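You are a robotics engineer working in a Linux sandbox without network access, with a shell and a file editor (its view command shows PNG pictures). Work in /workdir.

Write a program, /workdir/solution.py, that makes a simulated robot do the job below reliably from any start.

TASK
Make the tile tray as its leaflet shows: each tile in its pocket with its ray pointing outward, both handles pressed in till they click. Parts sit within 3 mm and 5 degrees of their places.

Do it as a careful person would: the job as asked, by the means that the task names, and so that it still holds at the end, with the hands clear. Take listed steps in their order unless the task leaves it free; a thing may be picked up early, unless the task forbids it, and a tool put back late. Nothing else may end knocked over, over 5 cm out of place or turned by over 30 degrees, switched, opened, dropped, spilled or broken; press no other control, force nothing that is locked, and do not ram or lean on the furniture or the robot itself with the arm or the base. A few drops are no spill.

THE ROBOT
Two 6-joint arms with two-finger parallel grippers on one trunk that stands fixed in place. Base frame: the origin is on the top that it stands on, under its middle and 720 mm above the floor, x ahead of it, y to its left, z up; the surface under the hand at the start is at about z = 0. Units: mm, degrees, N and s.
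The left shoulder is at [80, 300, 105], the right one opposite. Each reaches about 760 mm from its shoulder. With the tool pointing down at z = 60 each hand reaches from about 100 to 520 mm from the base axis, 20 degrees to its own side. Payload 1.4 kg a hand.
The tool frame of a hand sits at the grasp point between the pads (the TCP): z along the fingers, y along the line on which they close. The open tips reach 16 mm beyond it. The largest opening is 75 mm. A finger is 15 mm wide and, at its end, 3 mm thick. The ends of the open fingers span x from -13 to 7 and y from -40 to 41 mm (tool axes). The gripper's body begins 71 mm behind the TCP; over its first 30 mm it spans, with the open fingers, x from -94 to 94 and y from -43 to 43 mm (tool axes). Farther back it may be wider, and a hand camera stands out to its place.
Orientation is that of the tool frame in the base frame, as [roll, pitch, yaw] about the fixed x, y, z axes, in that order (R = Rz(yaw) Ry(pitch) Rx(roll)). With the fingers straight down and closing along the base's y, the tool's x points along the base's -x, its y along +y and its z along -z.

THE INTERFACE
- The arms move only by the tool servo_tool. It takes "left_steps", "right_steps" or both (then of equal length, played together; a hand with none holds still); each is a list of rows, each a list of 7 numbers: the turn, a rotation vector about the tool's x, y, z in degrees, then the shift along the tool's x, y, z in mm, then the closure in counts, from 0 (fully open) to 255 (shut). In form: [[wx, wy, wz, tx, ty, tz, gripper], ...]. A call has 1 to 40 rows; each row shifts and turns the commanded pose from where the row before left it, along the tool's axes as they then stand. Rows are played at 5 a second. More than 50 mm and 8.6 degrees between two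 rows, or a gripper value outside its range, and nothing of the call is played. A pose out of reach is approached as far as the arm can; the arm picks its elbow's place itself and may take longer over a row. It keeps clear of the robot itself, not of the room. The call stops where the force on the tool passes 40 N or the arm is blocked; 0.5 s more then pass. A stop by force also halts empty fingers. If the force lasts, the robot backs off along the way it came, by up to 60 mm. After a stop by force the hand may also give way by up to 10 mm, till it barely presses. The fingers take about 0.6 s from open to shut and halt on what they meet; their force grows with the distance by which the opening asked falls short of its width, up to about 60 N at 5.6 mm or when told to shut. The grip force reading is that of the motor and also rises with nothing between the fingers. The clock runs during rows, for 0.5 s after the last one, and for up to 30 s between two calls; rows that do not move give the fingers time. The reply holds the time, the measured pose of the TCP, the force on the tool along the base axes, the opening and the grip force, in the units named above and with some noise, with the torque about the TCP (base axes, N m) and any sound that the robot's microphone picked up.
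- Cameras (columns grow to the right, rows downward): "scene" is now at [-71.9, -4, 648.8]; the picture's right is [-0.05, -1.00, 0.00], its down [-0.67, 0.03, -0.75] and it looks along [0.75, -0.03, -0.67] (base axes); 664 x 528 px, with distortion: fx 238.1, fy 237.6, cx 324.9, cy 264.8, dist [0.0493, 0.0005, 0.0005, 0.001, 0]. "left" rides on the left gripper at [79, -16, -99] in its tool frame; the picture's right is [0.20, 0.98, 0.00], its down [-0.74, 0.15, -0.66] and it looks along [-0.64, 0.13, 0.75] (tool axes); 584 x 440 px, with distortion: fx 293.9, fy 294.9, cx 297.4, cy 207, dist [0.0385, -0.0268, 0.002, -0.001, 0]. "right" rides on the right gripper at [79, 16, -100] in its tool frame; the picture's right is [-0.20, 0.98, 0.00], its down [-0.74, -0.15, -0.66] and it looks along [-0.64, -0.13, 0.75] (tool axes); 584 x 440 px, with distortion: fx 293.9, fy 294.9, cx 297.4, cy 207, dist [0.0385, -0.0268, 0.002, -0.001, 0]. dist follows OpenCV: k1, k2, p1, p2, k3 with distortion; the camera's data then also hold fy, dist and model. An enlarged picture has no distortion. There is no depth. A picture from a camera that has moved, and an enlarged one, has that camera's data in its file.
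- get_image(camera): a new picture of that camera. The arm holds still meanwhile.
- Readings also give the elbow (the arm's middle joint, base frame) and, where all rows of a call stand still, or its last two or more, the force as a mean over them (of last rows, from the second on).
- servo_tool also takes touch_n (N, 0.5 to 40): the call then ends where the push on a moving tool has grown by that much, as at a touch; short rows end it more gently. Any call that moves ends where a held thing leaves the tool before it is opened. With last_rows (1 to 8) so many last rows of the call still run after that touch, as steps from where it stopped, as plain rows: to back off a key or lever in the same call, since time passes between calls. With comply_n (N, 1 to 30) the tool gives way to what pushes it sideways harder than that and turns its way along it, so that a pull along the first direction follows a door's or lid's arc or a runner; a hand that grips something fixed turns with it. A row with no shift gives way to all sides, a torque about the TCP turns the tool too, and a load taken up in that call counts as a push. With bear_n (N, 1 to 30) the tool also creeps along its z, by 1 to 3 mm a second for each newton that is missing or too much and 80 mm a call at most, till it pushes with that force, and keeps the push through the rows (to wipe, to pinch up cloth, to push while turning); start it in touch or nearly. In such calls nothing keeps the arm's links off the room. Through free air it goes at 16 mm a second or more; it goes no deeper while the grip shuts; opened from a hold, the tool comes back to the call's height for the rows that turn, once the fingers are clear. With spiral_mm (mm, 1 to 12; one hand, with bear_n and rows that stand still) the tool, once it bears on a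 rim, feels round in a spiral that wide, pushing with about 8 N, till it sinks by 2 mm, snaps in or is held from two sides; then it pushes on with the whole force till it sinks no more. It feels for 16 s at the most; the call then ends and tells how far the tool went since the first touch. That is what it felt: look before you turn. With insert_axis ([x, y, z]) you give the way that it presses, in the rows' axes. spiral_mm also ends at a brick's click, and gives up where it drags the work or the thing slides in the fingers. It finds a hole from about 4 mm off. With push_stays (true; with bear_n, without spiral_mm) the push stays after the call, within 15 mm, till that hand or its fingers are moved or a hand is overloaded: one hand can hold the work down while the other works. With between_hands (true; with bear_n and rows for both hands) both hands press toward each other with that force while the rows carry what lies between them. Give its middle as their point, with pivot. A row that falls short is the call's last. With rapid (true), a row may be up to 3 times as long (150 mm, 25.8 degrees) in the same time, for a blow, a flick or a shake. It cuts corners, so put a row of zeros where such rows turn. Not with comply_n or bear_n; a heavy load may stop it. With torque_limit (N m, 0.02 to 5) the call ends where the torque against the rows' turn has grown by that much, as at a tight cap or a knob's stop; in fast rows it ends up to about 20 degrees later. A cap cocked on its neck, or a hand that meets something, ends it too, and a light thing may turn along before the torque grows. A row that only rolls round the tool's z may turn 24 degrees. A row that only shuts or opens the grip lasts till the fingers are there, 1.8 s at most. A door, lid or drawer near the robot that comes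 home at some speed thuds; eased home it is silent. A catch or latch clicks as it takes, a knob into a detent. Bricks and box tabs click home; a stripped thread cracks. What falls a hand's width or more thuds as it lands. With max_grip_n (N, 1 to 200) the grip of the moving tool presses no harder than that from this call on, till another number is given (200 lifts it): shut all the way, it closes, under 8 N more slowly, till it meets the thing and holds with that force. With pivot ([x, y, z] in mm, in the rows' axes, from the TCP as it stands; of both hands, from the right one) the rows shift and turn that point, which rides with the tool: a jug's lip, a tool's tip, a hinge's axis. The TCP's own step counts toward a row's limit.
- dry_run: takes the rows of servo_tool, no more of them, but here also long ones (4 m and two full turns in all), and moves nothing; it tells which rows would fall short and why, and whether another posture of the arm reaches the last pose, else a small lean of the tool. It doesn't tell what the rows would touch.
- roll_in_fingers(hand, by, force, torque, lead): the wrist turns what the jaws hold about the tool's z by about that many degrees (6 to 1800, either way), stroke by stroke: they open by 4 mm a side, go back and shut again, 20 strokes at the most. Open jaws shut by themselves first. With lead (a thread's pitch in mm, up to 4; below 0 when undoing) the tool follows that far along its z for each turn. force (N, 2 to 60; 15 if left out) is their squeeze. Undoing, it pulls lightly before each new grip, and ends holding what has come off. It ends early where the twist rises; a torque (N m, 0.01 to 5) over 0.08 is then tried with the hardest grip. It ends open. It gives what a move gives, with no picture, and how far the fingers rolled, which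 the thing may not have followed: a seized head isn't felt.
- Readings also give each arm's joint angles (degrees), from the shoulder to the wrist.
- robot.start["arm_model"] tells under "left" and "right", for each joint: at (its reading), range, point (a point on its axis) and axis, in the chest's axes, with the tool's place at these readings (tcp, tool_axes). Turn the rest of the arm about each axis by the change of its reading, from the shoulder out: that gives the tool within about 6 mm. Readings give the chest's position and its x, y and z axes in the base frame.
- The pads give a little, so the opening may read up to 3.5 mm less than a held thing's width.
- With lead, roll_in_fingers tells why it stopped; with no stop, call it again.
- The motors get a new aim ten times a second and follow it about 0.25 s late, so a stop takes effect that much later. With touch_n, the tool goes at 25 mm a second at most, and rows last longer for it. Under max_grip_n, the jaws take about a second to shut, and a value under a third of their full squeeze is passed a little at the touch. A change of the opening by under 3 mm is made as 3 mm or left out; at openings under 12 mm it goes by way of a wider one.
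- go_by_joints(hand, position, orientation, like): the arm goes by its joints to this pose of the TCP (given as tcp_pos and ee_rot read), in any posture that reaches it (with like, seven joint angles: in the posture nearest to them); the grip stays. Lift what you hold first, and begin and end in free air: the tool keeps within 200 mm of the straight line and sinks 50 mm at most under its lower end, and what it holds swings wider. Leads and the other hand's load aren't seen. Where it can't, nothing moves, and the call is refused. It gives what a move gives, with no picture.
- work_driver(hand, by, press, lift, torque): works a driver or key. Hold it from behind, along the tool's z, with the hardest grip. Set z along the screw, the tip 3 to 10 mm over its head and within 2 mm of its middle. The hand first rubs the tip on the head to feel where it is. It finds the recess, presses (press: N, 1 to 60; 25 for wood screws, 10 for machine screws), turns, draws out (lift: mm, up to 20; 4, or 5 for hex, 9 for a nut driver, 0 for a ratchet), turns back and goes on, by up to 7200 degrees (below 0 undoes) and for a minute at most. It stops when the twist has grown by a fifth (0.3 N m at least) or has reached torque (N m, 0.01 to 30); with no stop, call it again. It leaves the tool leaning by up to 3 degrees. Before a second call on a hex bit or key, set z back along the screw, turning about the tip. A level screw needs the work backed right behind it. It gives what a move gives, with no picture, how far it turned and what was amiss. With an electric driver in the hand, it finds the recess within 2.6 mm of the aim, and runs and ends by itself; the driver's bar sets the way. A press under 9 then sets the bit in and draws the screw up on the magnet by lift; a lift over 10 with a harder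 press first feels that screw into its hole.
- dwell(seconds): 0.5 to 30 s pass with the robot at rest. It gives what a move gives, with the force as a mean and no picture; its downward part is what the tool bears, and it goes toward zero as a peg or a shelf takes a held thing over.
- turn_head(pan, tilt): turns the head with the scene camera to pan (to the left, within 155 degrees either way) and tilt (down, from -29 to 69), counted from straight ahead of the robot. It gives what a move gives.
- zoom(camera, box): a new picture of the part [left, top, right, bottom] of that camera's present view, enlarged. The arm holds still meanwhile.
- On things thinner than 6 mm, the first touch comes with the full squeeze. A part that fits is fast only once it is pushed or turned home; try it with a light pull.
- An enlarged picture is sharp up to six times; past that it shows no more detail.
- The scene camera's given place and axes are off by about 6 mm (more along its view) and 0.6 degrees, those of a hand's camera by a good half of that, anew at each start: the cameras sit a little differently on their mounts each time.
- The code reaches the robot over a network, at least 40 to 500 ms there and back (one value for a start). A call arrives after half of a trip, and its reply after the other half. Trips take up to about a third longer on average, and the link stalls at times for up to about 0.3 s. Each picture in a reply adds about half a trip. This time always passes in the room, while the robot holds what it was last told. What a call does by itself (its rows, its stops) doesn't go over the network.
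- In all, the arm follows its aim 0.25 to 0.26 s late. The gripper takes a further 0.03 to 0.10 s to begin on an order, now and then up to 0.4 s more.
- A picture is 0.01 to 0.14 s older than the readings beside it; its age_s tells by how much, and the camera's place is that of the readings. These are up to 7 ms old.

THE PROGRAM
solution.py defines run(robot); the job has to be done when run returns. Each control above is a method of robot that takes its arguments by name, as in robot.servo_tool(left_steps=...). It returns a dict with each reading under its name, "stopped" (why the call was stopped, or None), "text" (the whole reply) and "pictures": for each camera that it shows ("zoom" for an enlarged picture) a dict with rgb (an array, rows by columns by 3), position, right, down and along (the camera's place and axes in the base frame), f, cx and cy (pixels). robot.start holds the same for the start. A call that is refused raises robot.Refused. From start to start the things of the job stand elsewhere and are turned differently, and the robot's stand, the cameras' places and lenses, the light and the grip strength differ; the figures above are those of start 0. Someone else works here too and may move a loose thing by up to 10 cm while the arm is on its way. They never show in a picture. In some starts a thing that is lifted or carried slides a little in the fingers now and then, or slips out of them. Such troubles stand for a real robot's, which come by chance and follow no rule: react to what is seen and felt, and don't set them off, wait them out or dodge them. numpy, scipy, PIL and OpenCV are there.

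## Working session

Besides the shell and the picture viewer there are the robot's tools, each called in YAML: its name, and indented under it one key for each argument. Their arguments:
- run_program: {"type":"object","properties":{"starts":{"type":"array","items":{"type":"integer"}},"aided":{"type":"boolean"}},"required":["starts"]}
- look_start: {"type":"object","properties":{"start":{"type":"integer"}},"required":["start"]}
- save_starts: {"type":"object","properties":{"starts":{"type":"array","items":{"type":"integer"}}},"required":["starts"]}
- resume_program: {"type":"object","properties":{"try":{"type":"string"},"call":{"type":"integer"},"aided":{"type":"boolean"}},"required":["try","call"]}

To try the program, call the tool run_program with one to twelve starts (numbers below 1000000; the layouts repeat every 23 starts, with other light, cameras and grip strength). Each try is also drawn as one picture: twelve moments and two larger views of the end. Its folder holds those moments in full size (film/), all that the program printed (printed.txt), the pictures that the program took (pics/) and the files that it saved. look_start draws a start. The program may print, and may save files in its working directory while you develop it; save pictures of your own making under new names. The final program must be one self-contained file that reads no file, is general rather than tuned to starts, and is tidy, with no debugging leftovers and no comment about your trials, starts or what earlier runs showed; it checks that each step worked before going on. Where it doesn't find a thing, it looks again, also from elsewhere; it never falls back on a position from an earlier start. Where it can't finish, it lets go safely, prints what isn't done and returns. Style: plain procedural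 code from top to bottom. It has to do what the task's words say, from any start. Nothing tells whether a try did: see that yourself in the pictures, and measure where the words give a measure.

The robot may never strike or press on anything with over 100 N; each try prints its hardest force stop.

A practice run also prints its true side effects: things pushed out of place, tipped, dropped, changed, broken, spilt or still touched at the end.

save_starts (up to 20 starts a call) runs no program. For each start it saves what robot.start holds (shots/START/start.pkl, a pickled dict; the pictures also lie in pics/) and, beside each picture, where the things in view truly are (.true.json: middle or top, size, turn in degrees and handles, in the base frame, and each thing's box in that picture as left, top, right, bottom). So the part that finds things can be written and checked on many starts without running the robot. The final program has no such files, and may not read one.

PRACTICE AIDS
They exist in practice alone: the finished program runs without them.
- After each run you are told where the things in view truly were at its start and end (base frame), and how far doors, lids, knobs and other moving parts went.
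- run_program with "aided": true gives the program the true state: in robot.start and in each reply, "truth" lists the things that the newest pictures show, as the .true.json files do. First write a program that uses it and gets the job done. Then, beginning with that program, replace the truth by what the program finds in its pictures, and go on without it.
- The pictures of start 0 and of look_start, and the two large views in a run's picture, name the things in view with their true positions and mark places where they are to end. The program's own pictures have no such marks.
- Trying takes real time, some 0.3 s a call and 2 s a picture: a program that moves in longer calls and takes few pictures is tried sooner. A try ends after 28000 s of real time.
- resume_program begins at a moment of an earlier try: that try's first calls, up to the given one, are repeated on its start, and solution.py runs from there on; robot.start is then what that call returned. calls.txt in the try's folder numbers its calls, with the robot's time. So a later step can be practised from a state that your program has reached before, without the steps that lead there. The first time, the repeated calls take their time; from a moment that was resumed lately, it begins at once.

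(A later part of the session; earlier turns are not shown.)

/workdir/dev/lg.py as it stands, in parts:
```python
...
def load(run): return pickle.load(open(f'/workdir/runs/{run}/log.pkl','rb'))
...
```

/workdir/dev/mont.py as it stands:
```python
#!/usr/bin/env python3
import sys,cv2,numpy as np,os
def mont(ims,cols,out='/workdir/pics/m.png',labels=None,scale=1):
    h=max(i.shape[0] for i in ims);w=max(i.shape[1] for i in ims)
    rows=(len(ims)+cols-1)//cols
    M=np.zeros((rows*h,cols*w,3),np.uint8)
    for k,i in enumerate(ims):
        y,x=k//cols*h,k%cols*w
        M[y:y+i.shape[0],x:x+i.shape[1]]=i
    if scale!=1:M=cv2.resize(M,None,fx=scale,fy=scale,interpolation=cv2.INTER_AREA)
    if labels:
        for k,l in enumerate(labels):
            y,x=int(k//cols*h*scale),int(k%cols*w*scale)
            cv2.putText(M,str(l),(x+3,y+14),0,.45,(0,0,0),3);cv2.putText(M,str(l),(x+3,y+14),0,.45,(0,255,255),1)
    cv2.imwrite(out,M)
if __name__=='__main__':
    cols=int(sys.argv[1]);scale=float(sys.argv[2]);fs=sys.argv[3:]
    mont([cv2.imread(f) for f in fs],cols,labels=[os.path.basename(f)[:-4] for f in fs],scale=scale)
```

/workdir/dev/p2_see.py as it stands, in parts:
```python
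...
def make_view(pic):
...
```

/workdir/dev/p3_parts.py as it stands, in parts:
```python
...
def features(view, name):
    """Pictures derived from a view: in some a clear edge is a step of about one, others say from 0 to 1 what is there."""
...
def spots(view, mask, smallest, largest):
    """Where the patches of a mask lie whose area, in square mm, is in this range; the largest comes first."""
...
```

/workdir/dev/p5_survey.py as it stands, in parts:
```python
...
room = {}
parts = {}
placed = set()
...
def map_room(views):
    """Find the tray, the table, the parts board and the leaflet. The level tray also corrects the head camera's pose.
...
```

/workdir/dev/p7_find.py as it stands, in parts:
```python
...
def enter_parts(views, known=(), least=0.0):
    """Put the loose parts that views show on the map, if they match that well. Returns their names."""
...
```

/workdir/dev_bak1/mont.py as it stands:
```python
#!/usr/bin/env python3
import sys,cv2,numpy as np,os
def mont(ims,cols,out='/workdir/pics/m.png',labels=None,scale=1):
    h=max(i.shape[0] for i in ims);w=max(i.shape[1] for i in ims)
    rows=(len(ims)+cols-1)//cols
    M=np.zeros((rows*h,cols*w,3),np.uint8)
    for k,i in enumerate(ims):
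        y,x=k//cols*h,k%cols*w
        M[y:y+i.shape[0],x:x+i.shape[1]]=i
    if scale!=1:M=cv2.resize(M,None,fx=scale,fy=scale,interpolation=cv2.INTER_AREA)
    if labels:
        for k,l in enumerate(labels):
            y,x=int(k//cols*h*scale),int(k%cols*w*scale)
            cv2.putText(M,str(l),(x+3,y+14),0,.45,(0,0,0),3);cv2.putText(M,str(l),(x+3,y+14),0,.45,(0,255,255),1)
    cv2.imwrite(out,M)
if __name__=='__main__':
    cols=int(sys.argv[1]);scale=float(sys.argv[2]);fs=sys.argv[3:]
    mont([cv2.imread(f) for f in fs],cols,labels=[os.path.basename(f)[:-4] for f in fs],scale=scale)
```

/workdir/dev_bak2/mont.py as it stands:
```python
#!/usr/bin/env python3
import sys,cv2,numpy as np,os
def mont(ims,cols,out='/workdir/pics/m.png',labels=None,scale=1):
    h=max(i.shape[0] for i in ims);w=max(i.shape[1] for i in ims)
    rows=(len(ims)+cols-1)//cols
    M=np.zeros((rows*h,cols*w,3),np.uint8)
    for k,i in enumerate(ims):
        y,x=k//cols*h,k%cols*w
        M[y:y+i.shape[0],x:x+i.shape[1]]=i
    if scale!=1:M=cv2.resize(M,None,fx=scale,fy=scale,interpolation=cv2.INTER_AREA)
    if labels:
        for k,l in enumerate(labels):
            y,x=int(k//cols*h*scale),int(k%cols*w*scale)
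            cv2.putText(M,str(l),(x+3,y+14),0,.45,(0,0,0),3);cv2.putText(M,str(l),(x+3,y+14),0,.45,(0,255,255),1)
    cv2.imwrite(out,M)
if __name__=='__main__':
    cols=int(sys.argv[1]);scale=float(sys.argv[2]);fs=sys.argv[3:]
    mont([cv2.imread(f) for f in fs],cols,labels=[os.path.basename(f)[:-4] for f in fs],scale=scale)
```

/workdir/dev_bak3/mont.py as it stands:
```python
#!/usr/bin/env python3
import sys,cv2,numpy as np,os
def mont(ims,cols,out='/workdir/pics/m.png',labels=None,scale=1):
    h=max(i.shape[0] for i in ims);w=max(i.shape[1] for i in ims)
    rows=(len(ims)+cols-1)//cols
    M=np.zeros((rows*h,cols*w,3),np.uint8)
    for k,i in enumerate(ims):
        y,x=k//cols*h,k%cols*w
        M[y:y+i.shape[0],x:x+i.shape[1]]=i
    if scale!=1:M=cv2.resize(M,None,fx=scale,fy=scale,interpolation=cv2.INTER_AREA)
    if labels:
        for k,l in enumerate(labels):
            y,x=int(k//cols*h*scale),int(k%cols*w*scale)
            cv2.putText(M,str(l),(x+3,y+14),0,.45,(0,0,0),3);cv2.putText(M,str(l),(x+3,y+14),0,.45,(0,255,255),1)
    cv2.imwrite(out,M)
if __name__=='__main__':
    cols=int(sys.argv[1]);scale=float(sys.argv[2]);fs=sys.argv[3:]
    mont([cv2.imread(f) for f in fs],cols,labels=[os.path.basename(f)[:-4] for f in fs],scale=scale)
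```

```bash
cd /workdir/dev; cat p3_parts.py
```

```text
# -------------------- The parts and how to see them

# Each tile's pocket as the leaflet shows it: rows away from the robot, columns to its left.
POCKETS = {'yellow': (0, 0), 'blue': (1, 0), 'orange': (-1, 0), 'green': (0, 1), 'pink': (0, -1),
           'teal': (1, 1), 'purple': (1, -1), 'white': (-1, 1), 'red': (-1, -1)}
BODY_COLOURS = {'yellow': (0.95, 0.44, 0.05), 'blue': (0.18, 0.39, 0.70), 'orange': (0.96, 0.48, 0.09),
                'green': (0.24, 0.56, 0.25), 'pink': (1.00, 0.58, 0.65), 'teal': (0.07, 0.52, 0.48),
                'purple': (0.47, 0.25, 0.57), 'white': (1.00, 0.96, 0.86), 'red': (0.82, 0.18, 0.14)}
PITCH = 53.0
TRAY_TOP = 24.0
TILE_PROUD = 5.4
BAR, BAR_ROUND, POST_X = (48, 6, 6), 2.6, 36
POST = ((-7, 3.8), (-26.5, 5.45), (-28.5, 2.9), (-33, 2.9))
HANDLE_ROLLS = (0, 180, 65, 90, 115, -65, -90, -115)
RINGS = (3.5, 7.8, 11.0, 15.7, 19.2)
RAYS = {1: [(-23, 24), (-14.0, 24), (-20.5, 12.7), (20.2, 0), (-20.5, -12.7), (-14.0, -24), (-23, -24)],
        2: [(-24, -10.0), (16.4, 16.4), (-10.0, -24), (-24, -24)]}


def kind_of(name):
    """0 for the middle tile, 1 for an edge tile, 2 for a corner tile."""
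    return int(np.abs(POCKETS[name]).sum())


def ray_turn(name):
    """From a tile's own frame (its top face, lying as in the finished tray) to the frame of its pattern."""
    x, y = POCKETS[name]
    return turn(z=np.degrees(np.arctan2(y, x)) - 45 * (kind_of(name) == 2))


def circle(x, y, z, radius, count, channel, outward=True):
    strips = []
    for angle in np.arange(count) * 360 / count:
        Q = shift(x, y, z) @ turn(z=angle)
        ends = apply(Q, [(radius, -0.1, 0)]), apply(Q, [(radius, 0.1, 0)])
        strips += strip(*(ends if outward else ends[::-1]), 1, channel)
    return strips


def rail(quarter, section, start, end, count):
    """Outline along y of a cross-section given in x and z, turned by so many quarter turns."""
    return strip(*(apply(turn(z=90 * quarter), [(x, y, z) for x, z in section]) for y in (start, end)), count)


def tray_outline():
    strips = []
    for k in range(4):
        far, wide = (114, 91) if k % 2 else (91, 114)
        strips += rail(k, [(far, 0), (far, -14)], 34 - wide, wide - 34, 24)
        for mid in (-PITCH, 0, PITCH):
            strips += rail(k, [(77.9, 0), (77.9, -4.6)], mid + 22, mid - 22, 7)
            strips += rail(k, [(28.2, -4.6), (28.2, -2), (26.5, -0.3)], mid - 22, mid + 22, 7)
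            strips += rail(k, [(24.8, -4.6), (24.8, -2), (26.5, -0.3)], mid + 22, mid - 22, 7)
        strips += circle(36 * (-1) ** k, 98 * (-1) ** (k // 2), 0, 3.4, 12, 0)
    return outline(strips)


def tile_outline(kind):
    edge = [(23.3 + 0.7 * np.cos(a), z + 0.7 * np.sin(a) * s) for z, s in ((-0.7, 1), (-9.3, -1)) for a in (0, 0.5, 1, 1.57)]
    strips = [s for k in range(4) for s in rail(k, edge, -21, 21, 18) + rail(k, [(23.6, -0.3)], -21, 21, 12)]
    if kind == 0:
        for i, radius in enumerate(RINGS[1:]):
            strips += circle(0, 0, 0, radius, 14, 1, i % 2 == 0)
    else:
        for a, b in zip(RAYS[kind], RAYS[kind][1:]):
            a, b = np.r_[a, 0], np.r_[b, 0]
            if max(abs(a + b)) < 46.5:
                strips += strip([b + 0.1 * (a - b)], [a + 0.1 * (b - a)], int(norm(b - a) / 2.2), 1)
    return outline(strips)


def tile_pattern(kind):
    """A tile's face at 1 mm a pixel, x along the columns: +1 where it is yellow, -1 where it must not be."""
    x, y = np.meshgrid(np.arange(-32.0, 33), np.arange(-32.0, 33))
    edge = np.maximum(abs(x), abs(y))
    if kind == 0:
        yellow = np.searchsorted(RINGS, np.hypot(x, y)) % 2
    else:
        yellow = cv2.fillPoly(np.zeros(x.shape, np.uint8), [np.int32((np.array(RAYS[kind]) + 32) * 16)], 1, shift=4)
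    return np.where(edge <= 23, 2.0 * yellow - 1, -0.5 * (edge > 25) * (edge < 29)).astype(np.float32)


def finger_outline(gap):
    strips = []
    for side in (1, -1):
        for a, b, count in (((7, 5.8, -2), (7, 2.85, 14.5), 14), ((6.9, 2.1, 15.7), (6.9, 0.5, 15.7), 3),
                            ((5.5, 0, 16), (-2.6, 0, 16), 8), ((-5.4, 0, 14.5), (-16.5, 0, 2), 14)):
            strips += strip(*[[(x, side * (gap / 2 + y), z)] for x, y, z in (a, b)[::side]], count)
    return outline(strips)


def handle_outline():
    """The handle's frame lies in the middle of its bar, x along the bar and the pins towards -z."""
    angles = np.radians([90 * k + a for k in range(4) for a in (0, 30, 60, 90)])
    signs = np.repeat([(1, 1), (-1, 1), (-1, -1), (1, -1)], 4, 0)
    across, lengthwise = (signs * (np.array(half) - BAR_ROUND) + BAR_ROUND * np.c_[np.cos(angles), np.sin(angles)]
                          for half in (BAR[1:], BAR[:2]))
    prisms = [([np.insert(across, 0, x, 1) for x in (-43, 43)], 22, 0)]
    prisms += [([np.insert(lengthwise, axis, d, 1) for d in (-3, 3)], 4, 0) for axis in (1, 2)]
    angles = np.arange(16) * np.pi / 8
    for x in (-POST_X, POST_X):
        rings = [np.c_[x + r * np.cos(angles), r * np.sin(angles), np.full(16, z)] for z, r in POST]
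        prisms += [(rings[:2], 9, 1), (rings[2:], 3, 1)]
    return outline([s for (a, b), count, channel in prisms
                    for s in strip(a, b, count, channel) + strip(b, a, count, channel)])


TRAY = tray_outline()
HANDLE = handle_outline()
TILES = [tile_outline(kind) for kind in range(3)]
PATTERNS = [tile_pattern(kind) for kind in range(3)]


def ramp(value, start, end):
    return np.clip((value - start) / (end - start), 0, 1)


def features(view, name):
    """Pictures derived from a view: in some a clear edge is a step of about one, others say from 0 to 1 what is there."""
    if name not in view:
        rgb = cv2.GaussianBlur(view['rgb'], (0, 0), 0.8)
        r, g, b = rgb.transpose(2, 0, 1)
        top = rgb.max(2) + 4
        level = cv2.GaussianBlur(top, (0, 0), 6) + 6
        brass = (g - b) / (r + g + 8) * 20
        view[name] = {
            'dark': lambda: -(r + g) / level * 3.5,
            'black': lambda: -top / level * 10,
            'colour': lambda: rgb / level[..., None] * 9,
            'tint': lambda: np.dstack([(rgb - rgb.mean(2, keepdims=True)) * 16, rgb.mean(2) * 4]) / level[..., None],
            'yellow': lambda: np.maximum(np.minimum(r, g) - b, 0) / level * 8,
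            'green': lambda: g / level * 14,
            'brass': lambda: brass,
            'is yellow': lambda: ramp((np.minimum(r, g) - b) / top, 0.45, 0.6),
            'is brass': lambda: ramp(brass, 4.0, 4.9) * ramp(g / (r + 1), 0.4, 0.46),
            'is wood': lambda: ramp(brass, 1.2, 1.9) * ramp(brass, 5.4, 4.6) * ramp(g / (r + 1), 0.95, 0.87),
            'is dark': lambda: ramp(top / np.median(top), 0.85, 0.7),
            'is white': lambda: ramp(top / np.median(top), 1.05, 1.25) * ramp(rgb.min(2) / top, 0.65, 0.75),
        }[name]()
    return view[name]


def plan_view(view, image, low, high, z, step):
    """An image as seen from above on the level z; x runs along the columns. Also tells what the view shows of it."""
    x, y = np.meshgrid(np.arange(low[0], high[0], step), np.arange(low[1], high[1], step))
    uv = project(view, np.dstack([x, y, np.full(x.shape, z)]))
    return sample(image, uv), shown(view, uv)


def tile_guesses(view, kind, near, radius):
    """Poses, level and leaning, at which a tile's pattern matches the yellow near a point; the best come first."""
    step, size = 1.0, 81
    low = np.array(near[:2]) - radius - step * (size // 2)
    area = low, 2 * np.array(near[:2]) - low + 1, near[2], step
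    yellow, seen = plan_view(view, features(view, 'is yellow'), *area)
    if kind == 0:
        green, _ = plan_view(view, view['rgb'][..., 1], *area)
        yellow += np.clip(8 * (green / (cv2.GaussianBlur(green, (0, 0), 3) + 1) - 1), -1, 1)
    yellow = cv2.GaussianBlur(np.where(seen, yellow, 0.25).astype(np.float32), (0, 0), 0.8)
    sight = near - view['pose'][:3, 3]
    flatten = np.c_[np.eye(2), -sight[:2] / sight[2]]
    guesses = []
    for lean in [np.eye(4)] + [turn(15 * np.cos(a), 15 * np.sin(a)) for a in np.arange(8) * np.pi / 4]:
        turned = []
        for yaw in range(0, 360 if kind else 90, 10):
            R = lean @ turn(z=yaw)
            A = flatten @ R[:3, :2] / step
            T = cv2.warpAffine(PATTERNS[kind], np.c_[A, size // 2 - A @ [32, 32]], (size, size))
            T = np.where(T > 0, T / T[T > 0].sum(), -T / T[T < 0].sum())
            _, score, _, at = cv2.minMaxLoc(cv2.matchTemplate(yellow, T, cv2.TM_CCORR))
            turned.append((score, shift(*(low + step * (np.array(at) + size // 2)), near[2]) @ R))
        guesses.append(max(turned, key=lambda g: g[0]))
    guesses = guesses[:1] + sorted(guesses[1:], key=lambda g: -g[0])[:3]
    return [pose for score, pose in guesses if score > 0.35]


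def tile_face(view, kind, pose, boxes):
    """The colours that a view shows on a tile's face at a pose of its pattern: where it should be yellow, and elsewhere."""
    y, x = np.nonzero(abs(cv2.blur(PATTERNS[kind], (3, 3))) > 0.95)
    points = apply(pose, np.c_[x - 32, y - 32, 0 * x])
    uv = project(view, points)[None]
    seen = shown(view, uv)[0] & ~blocked(view, points, boxes)
    rgb, ray = sample(view['rgb'], uv)[0], PATTERNS[kind][y, x] > 0
    return rgb[seen & ray], rgb[seen & ~ray]


def yellowness(rgb):
    return (rgb[:, :2].min(1) - rgb[:, 2]) / (rgb.max(1) + 4)


def tile_images(view, kind):
    """The features for a tile's edges and for its pattern; the rings of the middle tile are sharpest in the green channel."""
    return [features(view, 'tint'), features(view, 'yellow' if kind else 'green')]


def fit_tile(view, kind, guesses, spread, boxes=(), reaches=(3, 2, 1.5, 1, 0.7, 0.5)):
    """The best fit of a tile's pattern from these guesses, as its quality (2 at best) and its pose."""
    found, pair = [(0.0, None)], (view, tile_images(view, kind))
    for guess in guesses:
        pose, share = fit([pair], TILES[kind], guess, reaches, spread, lambda _: boxes, (0.03, 0.3))
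        ray, body = tile_face(view, kind, pose, boxes)
        if min(len(ray), len(body)) > 80:
            rgb = np.vstack([ray, body])
            yellow = yellowness(rgb) if kind else rgb[:, 1] / (rgb[:, 0] + 4)
            match = np.corrcoef(yellow, np.arange(len(rgb)) < len(ray))[0, 1]
            found.append((share + match if min(share, match) > 0.5 else 0.0, pose))
    return max(found, key=lambda tile: tile[0])


def tile_name(view, kind, pose, boxes):
    """The tile of a kind whose colours a view shows at a pose of its pattern, or None. Glare pales the lighter parts."""
    ray, body = tile_face(view, kind, pose, boxes)
    colour = np.median(body[body.min(1) <= np.percentile(body.min(1), 40)], 0)
    hue = colour / (norm(colour) + 1)
    off, name = min((norm(hue - np.divide(paint, norm(paint))), name)
                    for name, paint in BODY_COLOURS.items() if kind_of(name) == kind)
    return name if off < 0.3 and np.percentile(yellowness(ray), 75) > 0.4 else None


def find_tile(view, kind, near, radius, spread, boxes=(), guesses=()):
    """The best tile of a kind near a point, as (quality, name, pose), or None."""
    quality, pose = fit_tile(view, kind, [*guesses, *tile_guesses(view, kind, np.array(near, float), radius)], spread, boxes)
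    name = tile_name(view, kind, pose, boxes) if quality else None
    return (quality, name, pose @ inv(ray_turn(name))) if name else None


def back_project(view, uv, z):
    """The point on the level z that a pixel shows."""
    ray = view['pose'][:3, :3] @ np.r_[(uv - view['c']) / view['f'], 1]
    return view['pose'][:3, 3] + ray * (z - view['pose'][2, 3]) / min(ray[2], -1e-3)


def corners(box, stops=(-1, 1)):
    pose, half = box
    return apply(pose, np.array(np.meshgrid(stops, stops, stops)).reshape(3, -1).T * half)


def cover(view, bodies):
    """A mask of the convex bodies, each given by its points."""
    mask = np.zeros(view['rgb'].shape[:2], np.uint8)
    for points in bodies:
        cv2.fillConvexPoly(mask, cv2.convexHull(np.int32(np.round(project(view, points)))), 1)
    return mask


def over_tray(point):
    return (abs(apply(inv(room['tray']), point)[:2]) < (91, 114)).all()


def spots(view, mask, smallest, largest):
    """Where the patches of a mask lie whose area, in square mm, is in this range; the largest comes first."""
    _, _, stats, middles = cv2.connectedComponentsWithStats(mask.astype(np.uint8))
    found = []
    for area, uv in zip(stats[1:, cv2.CC_STAT_AREA], middles[1:]):
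        point = back_project(view, uv, TRAY_TOP + 10)
        point = point if over_tray(point) else back_project(view, uv, 18)
        area = area * (norm(point - view['pose'][:3, 3]) / view['f'][0]) ** 2
        if smallest < area < largest:
            found.append((area, point))
    return [point for _, point in sorted(found, key=lambda f: -f[0])]


def handle_images(view):
    """The features for a handle's bar and for its posts."""
    return [features(view, 'colour'), features(view, 'brass')]


def fit_handle(views, pose, reaches, spread, boxes=()):
    """Fit a handle's pose. Returns it with the quality of the match, which is about 2 at best."""
    pose, share = fit([(view, handle_images(view)) for view in views], HANDLE, pose,
                      reaches, spread, lambda at: [(at, (46, 4.5, 4.5)), *boxes], (0.3, 0.3))
    return pose, share + handle_face(views, pose, boxes)


def handle_face(views, pose, boxes=()):
    """How well the views show brass at the posts and wood at the bar of a handle at this pose, from 0 to 1."""
    posts = apply(pose, [(x, 0, z) for x in (-POST_X, POST_X) for z in np.arange(-8, -27, -2)])
    bar = apply(pose, [(x, 0, 0) for x in np.arange(-45, 46, 5)])
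    brass, wood = [], []
    for view in views:
        for points, hiding, feature, found in ((posts, [(pose, BAR)], 'is brass', brass), (bar, [], 'is wood', wood)):
            uv = project(view, points)
            seen = shown(view, uv[None])[0] & ~blocked(view, points, [*hiding, *boxes])
            found.extend(sample(features(view, feature), uv[None])[0][seen])
    return (np.mean(brass) if len(brass) > 2 else 0.7) * np.mean(wood) if len(wood) > 3 else 0.0


def handle_guesses(view, near, radius, boxes):
    """Poses of handles that put their posts on two brass patches near a point, those that match best first."""
    brass = (features(view, 'is brass') > 0.5) & (cover(view, map(corners, boxes)) + view['hidden'] == 0)
    posts = [point for point in spots(view, brass, 25, 420) if norm(point[:2] - near[:2]) < radius + 50]
    guesses = []
    for i, a in enumerate(posts):
        for b in posts[:i]:
            if 56 < norm(b - a) < 90:
                middle = shift(*(a + b) / 2) @ turn(z=np.degrees(np.arctan2(*(b - a)[1::-1])))
                poses = [middle @ turn(x=roll) @ shift(z=19) for roll in HANDLE_ROLLS]
                scored = sorted(((handle_face([view], pose), pose) for pose in poses), key=lambda g: -g[0])
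                guesses += [guess for guess in scored[:6] if guess[0] > 0.3]
    return [pose for _, pose in sorted(guesses, key=lambda g: -g[0])]


def find_handles(views, guesses, boxes):
    """The distinct handles that fit the views from these guesses, as (quality, pose), the best first."""
    found = []
    for guess in guesses:
        pose, _ = fit_handle(views, guess, (5, 4, 3), (8, 8, 8, 12, 12, 12), boxes)
        pose, quality = fit_handle(views, pose, (2, 1.5, 1, 0.7), (6, 6, 6, 8, 8, 8), boxes)
        if quality > 1.15:
            found.append((quality, pose))
    return distinct(found)


def posts_middle(pose):
    return apply(pose, (0, 0, -19))


def distinct(handles):
    kept = []
    for quality, pose in sorted(handles, key=lambda h: -h[0]):
        if all(norm(posts_middle(pose) - posts_middle(better)) > 25 for _, better in kept):
            kept.append((quality, pose))
    return kept


def find_shape(views, feature, z, rectangles, yaws, avoid=None):
    """The pose on the level z at which rectangles (x, y, half x, half y, weight) best match a feature, and the score."""
    step, low, high, size = 4, (-100, -850), (950, 900), 131
    total = count = 0
    for view in views:
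        image, seen = plan_view(view, features(view, feature), low, high, z, step)
        total, count = total + (image - 0.5) * seen, count + seen
    plan = (total / np.maximum(count, 1)).astype(np.float32)
    if avoid is not None:
        cv2.fillConvexPoly(plan, cv2.convexHull(np.int32((corners(avoid)[:, :2] - low) / step)), -0.5)
    grid = np.dstack([*np.meshgrid(*[(np.arange(size) - size // 2) * step] * 2), np.zeros((size, size))])
    found = []
    for yaw in yaws:
        x, y, _ = apply(turn(z=-yaw), grid).transpose(2, 0, 1)
        pattern = np.zeros((size, size), np.float32)
        for cx, cy, dx, dy, weight in rectangles:
            pattern[(abs(x - cx) < dx) & (abs(y - cy) < dy)] = weight
        _, score, _, at = cv2.minMaxLoc(cv2.matchTemplate(plan, pattern / abs(pattern).sum() * 2, cv2.TM_CCORR))
        found.append((shift(*(low + step * (np.array(at) + size // 2)), z) @ turn(z=yaw), score))
    return max(found, key=lambda f: f[1])


def pocket(name):
    """A tile's place in the tray's frame."""
    return shift(*np.multiply(POCKETS[name], PITCH), TILE_PROUD)


def filled_tray(names):
    """The outline of the tray and of the patterns on the named tiles in it."""
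    strips = list(zip(*TRAY))
    for name in names:
        T = shift(z=0.1) @ pocket(name) @ ray_turn(name)
        strips += [(apply(T, section), way @ T[:3, :3].T, 1)
                   for section, way, channel in zip(*TILES[kind_of(name)]) if channel]
    return outline(strips)


def fit_tray(view, pose, tiles, boxes):
    """The tray's pose, a few mm from the given one at most, and the share of its outline that matches. The tiles in it
    help to find it, and the boxes that hide it move along with it."""
    pair, model = (view, [features(view, 'dark'), features(view, 'yellow')]), filled_tray(tiles)

    def hiding(at):
        return [(at @ inv(pose) @ box, half) for box, half in boxes]

    guesses = [pose] + [slide(*pair, model, guess, 9, hiding(guess)) for guess in (shift(z=dz) @ pose for dz in (0, -4, 4))]
    seen, share = max((fit([pair], model, guess, (3, 2, 1.5, 1.2), (3, 3, 3, 0.15, 0.15, 0.15), hiding, (0.01, 0.3))
                       for guess in guesses), key=lambda found: found[1])
    return fit([pair], TRAY, seen, (4, 3, 2, 1.5, 1, 0.7), (2, 2, 2, 0.5, 0.5, 0.5), hiding)[0], share


def find_tray(view, pose, boxes=()):
    """The tray's pose, which may be centimetres from the given one, and the share of its outline that matches."""
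    pair, best = (view, [features(view, 'dark')]), (pose, 0.0)
    for dz, yaw in [(dz, yaw) for yaw in (0, -3, 3) for dz in (0, -10, 10)]:
        guess = slide(*pair, TRAY, nudge(pose, np.array([0, 0, dz, 0, 0, yaw])), 24, boxes)
        best = max(best, fit([pair], TRAY, guess, (8, 6, 4, 3, 2, 1.5, 1, 1), boxes=lambda _: boxes), key=lambda f: f[1])
        if best[1] > 0.75:
            break
    return best
```

```bash
cd /workdir; cat runs/023_start16/pics/741_zoom.json; python3 - <<'E'
import json,glob,numpy as np
for f in sorted(glob.glob('/workdir/runs/023_start16/pics/*.json')):
    j=json.load(open(f))
    try:
        p=np.array([493,211,23.])-j['position']
    except Exception as e: print(f,j);break
    z=p@j['along'];u=j['f']*(p@j['right'])/z+j['cx'];v=j['f']*(p@j['down'])/z+j['cy']
    n=int(f.split('/')[-1][:3])
    if z>0 and 0<u<600 and 0<v<450 and (n<20 or n>590): print(f.split('/')[-1],np.round(j['position']),round(z),round(u),round(v),round(j['f']))
E
```

```text
{"position": [-90.5, -36.9, 633.9], "right": [-0.4699, -0.8827, 0.0], "down": [-0.6955, 0.3702, -0.6159], "along": [0.5437, -0.2894, -0.7878], "f": 913.2, "cx": 333.7, "cy": 262.9, "age_s": 0.039}000_left.json [319. 279. 221.] 253 180 195 294
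000_scene.json [-76.   1. 642.] 842 262 269 256
006_zoom.json [-85.  16. 631.] 848 257 119 913
014_zoom.json [239. 168. 233.] 306 426 269 332
015_zoom.json [240. 168. 233.] 306 561 350 659
018_zoom.json [302.  34. 198.] 303 279 290 294
591_zoom.json [257. -93. 173.] 396 467 207 408
610_zoom.json [214. 228. 186.] 304 181 427 566
611_zoom.json [214. 228. 186.] 304 236 297 294
622_zoom.json [212. 229. 165.] 289 231 320 294
637_zoom.json [197. 197. 243.] 346 405 206 293
644_zoom.json [-85.  16. 631.] 848 258 119 913
651_zoom.json [230. 173. 242.] 317 419 234 293
653_zoom.json [159. 209. 248.] 369 410 268 293
655_zoom.json [310. 203. 231.] 269 340 153 293
661_zoom.json [159. 313. 251.] 349 109 251 293
663_zoom.json [311. 318. 230.] 246 122 120 293
666_zoom.json [ 166. -189.  247.] 492 419 322 294
684_zoom.json [203. 126. 254.] 378 279 234 293
690_zoom.json [-89.  29. 631.] 850 386 120 913
698_zoom.json [235. 106. 242.] 348 272 262 293
700_zoom.json [160. 141. 248.] 390 239 282 293
702_zoom.json [327. 134. 239.] 280 280 168 293
704_zoom.json [131.  38. 239.] 393 446 297 293
706_zoom.json [291.  28. 224.] 298 451 238 293
713_zoom.json [ 218. -230.  247.] 499 199 332 294
715_zoom.json [ 358. -238.  238.] 478 382 293 294
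722_zoom.json [ 174. -365.  250.] 550 477 351 294
724_zoom.json [ 333. -363.  236.] 458 557 318 294
730_zoom.json [197. 193. 245.] 346 407 208 293
737_zoom.json [-85.  16. 631.] 848 257 119 913
744_zoom.json [232. 176. 240.] 315 415 235 293
746_zoom.json [161. 206. 249.] 367 413 267 293
748_zoom.json [311. 203. 232.] 269 339 152 293
754_zoom.json [156. 312. 248.] 350 110 253 293
756_zoom.json [308. 318. 230.] 248 123 123 293
759_zoom.json [ 163. -189.  247.] 492 416 326 294
777_zoom.json [200. 126. 254.] 381 276 235 293
783_zoom.json [-89.  29. 631.] 850 386 119 913
790_zoom.json [234. 105. 242.] 349 273 262 293
792_zoom.json [159. 141. 250.] 392 241 281 293
794_zoom.json [327. 139. 236.] 275 278 167 294
796_zoom.json [130.  34. 239.] 393 446 302 293
798_zoom.json [290.  31. 222.] 298 449 236 294
806_zoom.json [ 220. -232.  248.] 501 198 331 294
808_zoom.json [ 357. -235.  236.] 474 383 296 293
815_zoom.json [ 173. -365.  248.] 550 476 353 294
817_zoom.json [ 334. -366.  237.] 459 557 319 294
```

```bash
cd /workdir/runs/023_start16/pics; python3 /workdir/dev/mont.py 3 1 006_zoom.png 644_zoom.png 655_zoom.png 663_zoom.png 702_zoom.png 706_zoom.png
```

```text
(no output)
```

View /workdir/pics/m.png

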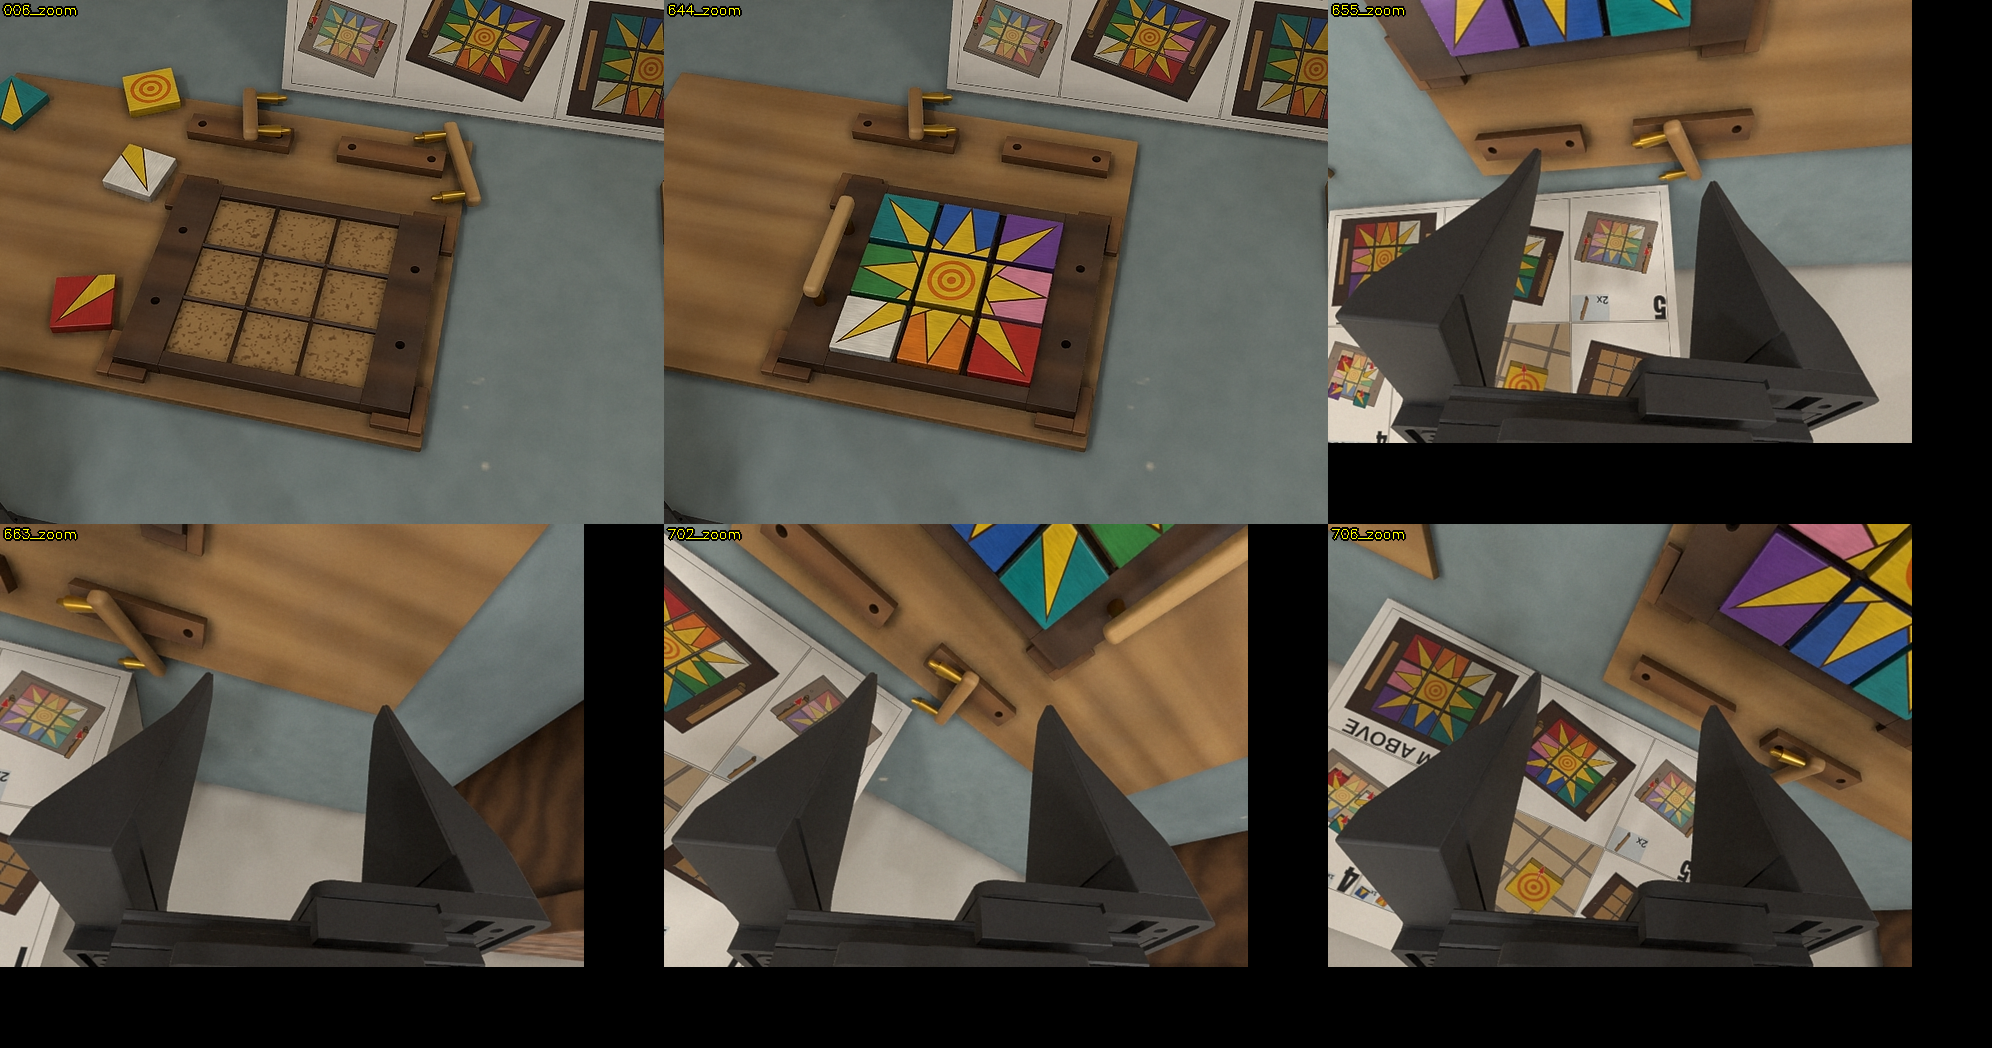

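save_starts:
  starts: [12,13,14,15,16,17,18,19,20,21,22]

```text
shots/12: start.pkl, pics/000_scene.true.json, pics/000_right.true.json, pics/000_left.true.json
shots/13: start.pkl, pics/000_scene.true.json, pics/000_right.true.json, pics/000_left.true.json
shots/14: start.pkl, pics/000_scene.true.json, pics/000_right.true.json, pics/000_left.true.json
shots/15: start.pkl, pics/000_scene.true.json, pics/000_right.true.json, pics/000_left.true.json
shots/16: start.pkl, pics/000_scene.true.json, pics/000_right.true.json, pics/000_left.true.json
shots/17: start.pkl, pics/000_scene.true.json, pics/000_right.true.json, pics/000_left.true.json
shots/18: start.pkl, pics/000_scene.true.json, pics/000_right.true.json, pics/000_left.true.json
shots/19: start.pkl, pics/000_scene.true.json, pics/000_right.true.json, pics/000_left.true.json
shots/20: start.pkl, pics/000_scene.true.json, pics/000_right.true.json, pics/000_left.true.json
shots/21: start.pkl, pics/000_scene.true.json, pics/000_right.true.json, pics/000_left.true.json
shots/22: start.pkl, pics/000_scene.true.json, pics/000_right.true.json, pics/000_left.true.json
```

```bash
cd /workdir/dev; cat > t_s2.py <<'E'
exec(open('/workdir/dev/lg.py').read())
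from PIL import Image
def pic(run,n):
    j=json.load(open(f'/workdir/runs/{run}/pics/{n:03d}_zoom.json'));j['rgb']=np.array(Image.open(f'/workdir/runs/{run}/pics/{n:03d}_zoom.png').convert('RGB'));return make_view(j)
def survey(run):
    room.clear();parts.clear();placed.clear()
    ns=sorted(int(f.split('/')[-1][:3]) for f in glob.glob(f'/workdir/runs/{run}/pics/*_zoom.json'))[:3]
    views=[pic(run,n) for n in ns]
    assert map_room(views)
    enter_parts(views)
    return views
if __name__=='__main__':
    views=survey('023_start16')
    print(list(parts))
    for v in views+[pic('023_start16',n) for n in (655,663,702)]:
        brass=(features(v,'is brass')>0.5)
        P=[p for p in spots(v,brass,25,420) if norm(p[:2]-(492,211))<70]
        print([np.round(p) for p in P],[round(norm(a-b)) for i,a in enumerate(P) for b in P[:i]])
E
python3 t_s2.py; cat t_sur.py t_heads.py | head -80
```

```text
['yellow', 'teal', 'red', 'white', 'blue', 'green', 'pink', 'orange', 'purple', 'first handle']
[array([484., 196.,  18.]), array([525., 209.,  18.])] [43]
[array([486., 202.,  18.]), array([526., 219.,  18.])] [44]
[] []
[array([479., 195.,  18.]), array([526., 216.,  18.])] [52]
[array([468., 180.,  18.]), array([516., 214.,  18.])] [59]
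[array([476., 199.,  18.]), array([526., 211.,  18.])] [51]
from tc import *
exec(open('p5_survey.py').read())
ims=[]
for r in RUNS:
    L={e['tag']:e for e in log(r)};V=[make_view(L['zoom%d'%p]['pic']) for p,_ in HEAD_TURNS];room.clear();t0=time.time()
    truth={(t['name'],tuple(t['centre'])):t for e in L.values() if e['cam']=='scene' for t in e['truth']}.values()
    map_room(V);t1=time.time();tiles,hs=find_parts(V);print(r,'time',round(t1-t0,1),round(time.time()-t1,1))
    for t in truth:
        n=t['name'].split()[0];c=np.array(t['centre'])
        if t['name'].endswith(' tile'):
            if n not in tiles: print('  MISSING',t)
            else: print('  ',n,round(tiles[n][0],1),(apply(tiles[n][1],[0,0,-5])-c).round(),round(wrap(yaw_of(tiles[n][1])-t['yaw']-90,90 if n=='yellow' else 360)),end='')
        elif 'handle' in t['name']:
            q,T=min(hs,key=lambda h:norm(apply(h[1],[0,0,-15])-c));print('\n   handle',len(hs),round(q,2),(apply(T,[0,0,-15])-c).round(),t['tilt'],np.degrees(np.arccos(T[2,2])).round(),end='')
        else:
            k={'tray frame':'tray','tile parts board':'parts board','tile tray leaflet':'leaflet'}.get(t['name'])
            if k: print('\n  ',k,(room[k][:2,3]-c[:2]).round(),round(wrap(yaw_of(room[k])-t['yaw'],90)),end='')
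    print()
exec(open('/workdir/dev/t_in.py').read())
H=pickle.load(open('/workdir/dev/heads.pkl','rb'))
for run in H:
    t0=time.time()
    room.clear();parts.clear();views=[unview(e) for e in H[run]];map_room(views)
    tiles,handles=find_parts(views)
    T=H[run][0]['truth']
    print(run,np.array(room['table edges'])-room['tray'][1,3],len(tiles),len(handles),round(time.time()-t0),'q',np.array([q for q,_ in tiles.values()]))
    print('   ',[ (k,int(norm(apply(p,(0,0,-5))[:2]-room['tray'][:2,3]-T[k+' tile']['centre'][:2]+T['tray frame']['centre'][:2])),int(tilt_of(p)-T[k+' tile']['tilt']),int((yaw_of(p)-T[k+' tile']['yaw']+45)%90-45)) for k,(q,p) in tiles.items() if k+' tile' in T and k in('yellow','white')])
```

```bash
cd /workdir; python3 - <<'E'
import json,glob
for s in range(23):
    th={}
    for f in glob.glob(f'shots/{s}/pics/000_*.true.json'):
        j=json.load(open(f)); j=j['things'] if isinstance(j,dict) else j
        for t in j: th[(t['name'],tuple(t['centre']))]=t
    tray=[t['centre'] for t in th.values() if t['name']=='tray frame']
    print(s,tray,[(t['centre'],t['yaw'],t['tilt']) for t in th.values() if 'handle' in t['name']], sum(t['name'].endswith(' tile') for t in th.values()))
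E
nproc; cat shots/16/pics/000_left.true.json | head -c 1500
```

```text
0 [[310.0, 147.0, 17.0]] [([450.0, 109.0, 23.0], 178.0, 111), ([395.0, -163.0, 21.0], 96.0, 180)] 9
1 [[310.0, 147.0, 17.0]] [([470.0, 230.0, 33.0], 0.0, 0), ([485.0, 46.0, 16.0], -27.0, 90)] 8
2 [[310.0, 147.0, 17.0]] [([470.0, 230.0, 33.0], 0.0, 0), ([379.0, -174.0, 13.0], 90.0, 86)] 9
3 [[260.0, 197.0, 17.0]] [([353.0, 44.0, 6.0], 91.0, 90), ([422.0, 185.0, 16.0], -82.0, 90)] 9
4 [[310.0, 247.0, 17.0]] [([452.0, 191.0, 23.0], -125.0, 90), ([399.0, 26.0, 6.0], -148.0, 90)] 9
5 [[310.0, 147.0, 17.0]] [([426.0, 139.0, 16.0], 174.0, 90), ([481.0, -91.0, 6.0], 5.0, 90)] 9
6 [[260.0, 297.0, 17.0]] [([415.0, 317.0, 16.0], 86.0, 90), ([378.0, 71.0, 6.0], 179.0, 90)] 9
7 [[310.0, 247.0, 17.0]] [([429.0, 203.0, 16.0], 175.0, 90), ([441.0, 19.0, 6.0], -60.0, 90)] 9
8 [[310.0, 247.0, 17.0]] [([401.0, 50.0, 6.0], 129.0, 90), ([501.0, 407.0, 16.0], 66.0, 90)] 9
9 [[310.0, 147.0, 17.0]] [([452.0, 189.0, 16.0], -155.0, 90), ([462.0, -55.0, 6.0], 111.0, 90)] 9
10 [[310.0, 197.0, 17.0]] [([460.0, 239.0, 16.0], 38.0, 90), ([467.0, -5.0, 6.0], 57.0, 90)] 8
11 [[310.0, 247.0, 17.0]] [([492.0, 228.0, 16.0], -132.0, 90), ([429.0, 41.0, 6.0], 68.0, 90)] 9
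12 [[310.0, 147.0, 17.0]] [([470.0, 119.0, 31.0], 51.0, 0), ([456.0, -96.0, 6.0], -4.0, 90)] 9
13 [[310.0, 247.0, 17.0]] [([514.0, 221.0, 15.0], 4.0, 116), ([383.0, 103.0, 10.0], -90.0, 101)] 9
14 [[310.0, 147.0, 17.0]] [([497.0, 224.0, 22.0], 180.0, 95), ([452.0, 12.0, 14.0], -98.0, 114)] 9
15 [] [([476.0, 256.0, 31.0], 56.0, 0), ([332.0, 33.0, 6.0], -85.0, 90)] 9
16 [[310.0, 147.0, 17.0]] [([492.0, 211.0, 23.0], 180.0, 84), ([470.0, 41.0, 16.0], -65.0, 90)] 9
17 [[310.0, 247.0, 17.0]] [([510.0, 175.0, 15.0], 0.0, 118), ([469.0, 29.0, 6.0], -62.0, 90)] 9
18 [[310.0, 197.0, 17.0]] [([517.0, 236.0, 16.0], 1.0, 90), ([410.0, -165.0, 16.0], -164.0, 90)] 9
19 [[310.0, 147.0, 17.0]] [([470.0, 230.0, 33.0], 0.0, 0), ([398.0, -163.0, 13.0], 77.0, 90)] 9
20 [[310.0, 147.0, 17.0]] [([480.0, 178.0, 16.0], 92.0, 90), ([471.0, -76.0, 6.0], 141.0, 90)] 9
21 [[310.0, 247.0, 17.0]] [([434.0, 181.0, 16.0], -174.0, 90), ([426.0, 9.0, 6.0], -105.0, 90)] 9
22 [[310.0, 247.0, 17.0]] [([437.0, 103.0, 14.0], -97.0, 114), ([464.0, 7.0, 6.0], 96.0, 90)] 9
2
{"time_s": 0.0, "things": [{"name": "teal tile", "centre": [465.0, 452.0, 15.0], "size": [48.0, 48.0, 10.0], "yaw": -111.0, "tilt": 0, "foot_top_z": [10.0, 20.0], "box": [417, 183, 498, 246]}, {"name": "blue tile", "centre": [313.0, 453.0, 15.0], "size": [48.0, 48.0, 10.0], "yaw": 136.0, "tilt": 0, "foot_top_z": [10.0, 20.0], "box": [547, -22, 605, 85]}, {"name": "purple tile", "centre": [455.0, -225.0, 15.0], "size": [48.0, 48.0, 10.0], "yaw": 87.0, "tilt": 0, "foot_top_z": [10.0, 20.0]}, {"name": "green tile", "centre": [325.0, -340.0, 15.0], "size": [48.0, 48.0, 10.0], "yaw": -85.0, "tilt": 0, "foot_top_z": [10.0, 20.0]}, {"name": "yellow tile", "centre": [505.0, 328.0, 15.0], "size": [48.0, 48.0, 10.0], "yaw": -62.0, "tilt": 0, "foot_top_z":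 [10.0, 20.0], "box": [276, 195, 339, 248]}, {"name": "pink tile", "centre": [245.0, -195.0, 15.0], "size": [48.0, 48.0, 10.0], "yaw": 10.0, "tilt": 0, "foot_top_z": [10.0, 20.0]}, {"name": "white tile", "centre": [406.0, 305.0, 15.0], "size": [48.0, 48.0, 10.0], "yaw": -10.0, "tilt": 0, "foot_top_z": [10.0, 20.0], "box": [269, 67, 361, 159]}, {"name": "orange tile", "centre": [422.0, -353.0, 15.0], "size": [48.0, 48.0, 10.0], "yaw": -24.0, "tilt": 0, "foot_top_z": [10.0, 20.0]}, {"name": "red tile", "centre": [265.0, 303.0, 15.0], "size": [48.0, 48.0, 10.0], "yaw": -164.0, "tilt": 0, "foot_top_z": [10.0, 20.0]}, {"name": "tray handle", "centre": [492.0, 211.0, 23.0], "size": [12.0, 96.0, 42.0], "yaw": 180.0, "tilt": 84, "foot_top_z": 
```

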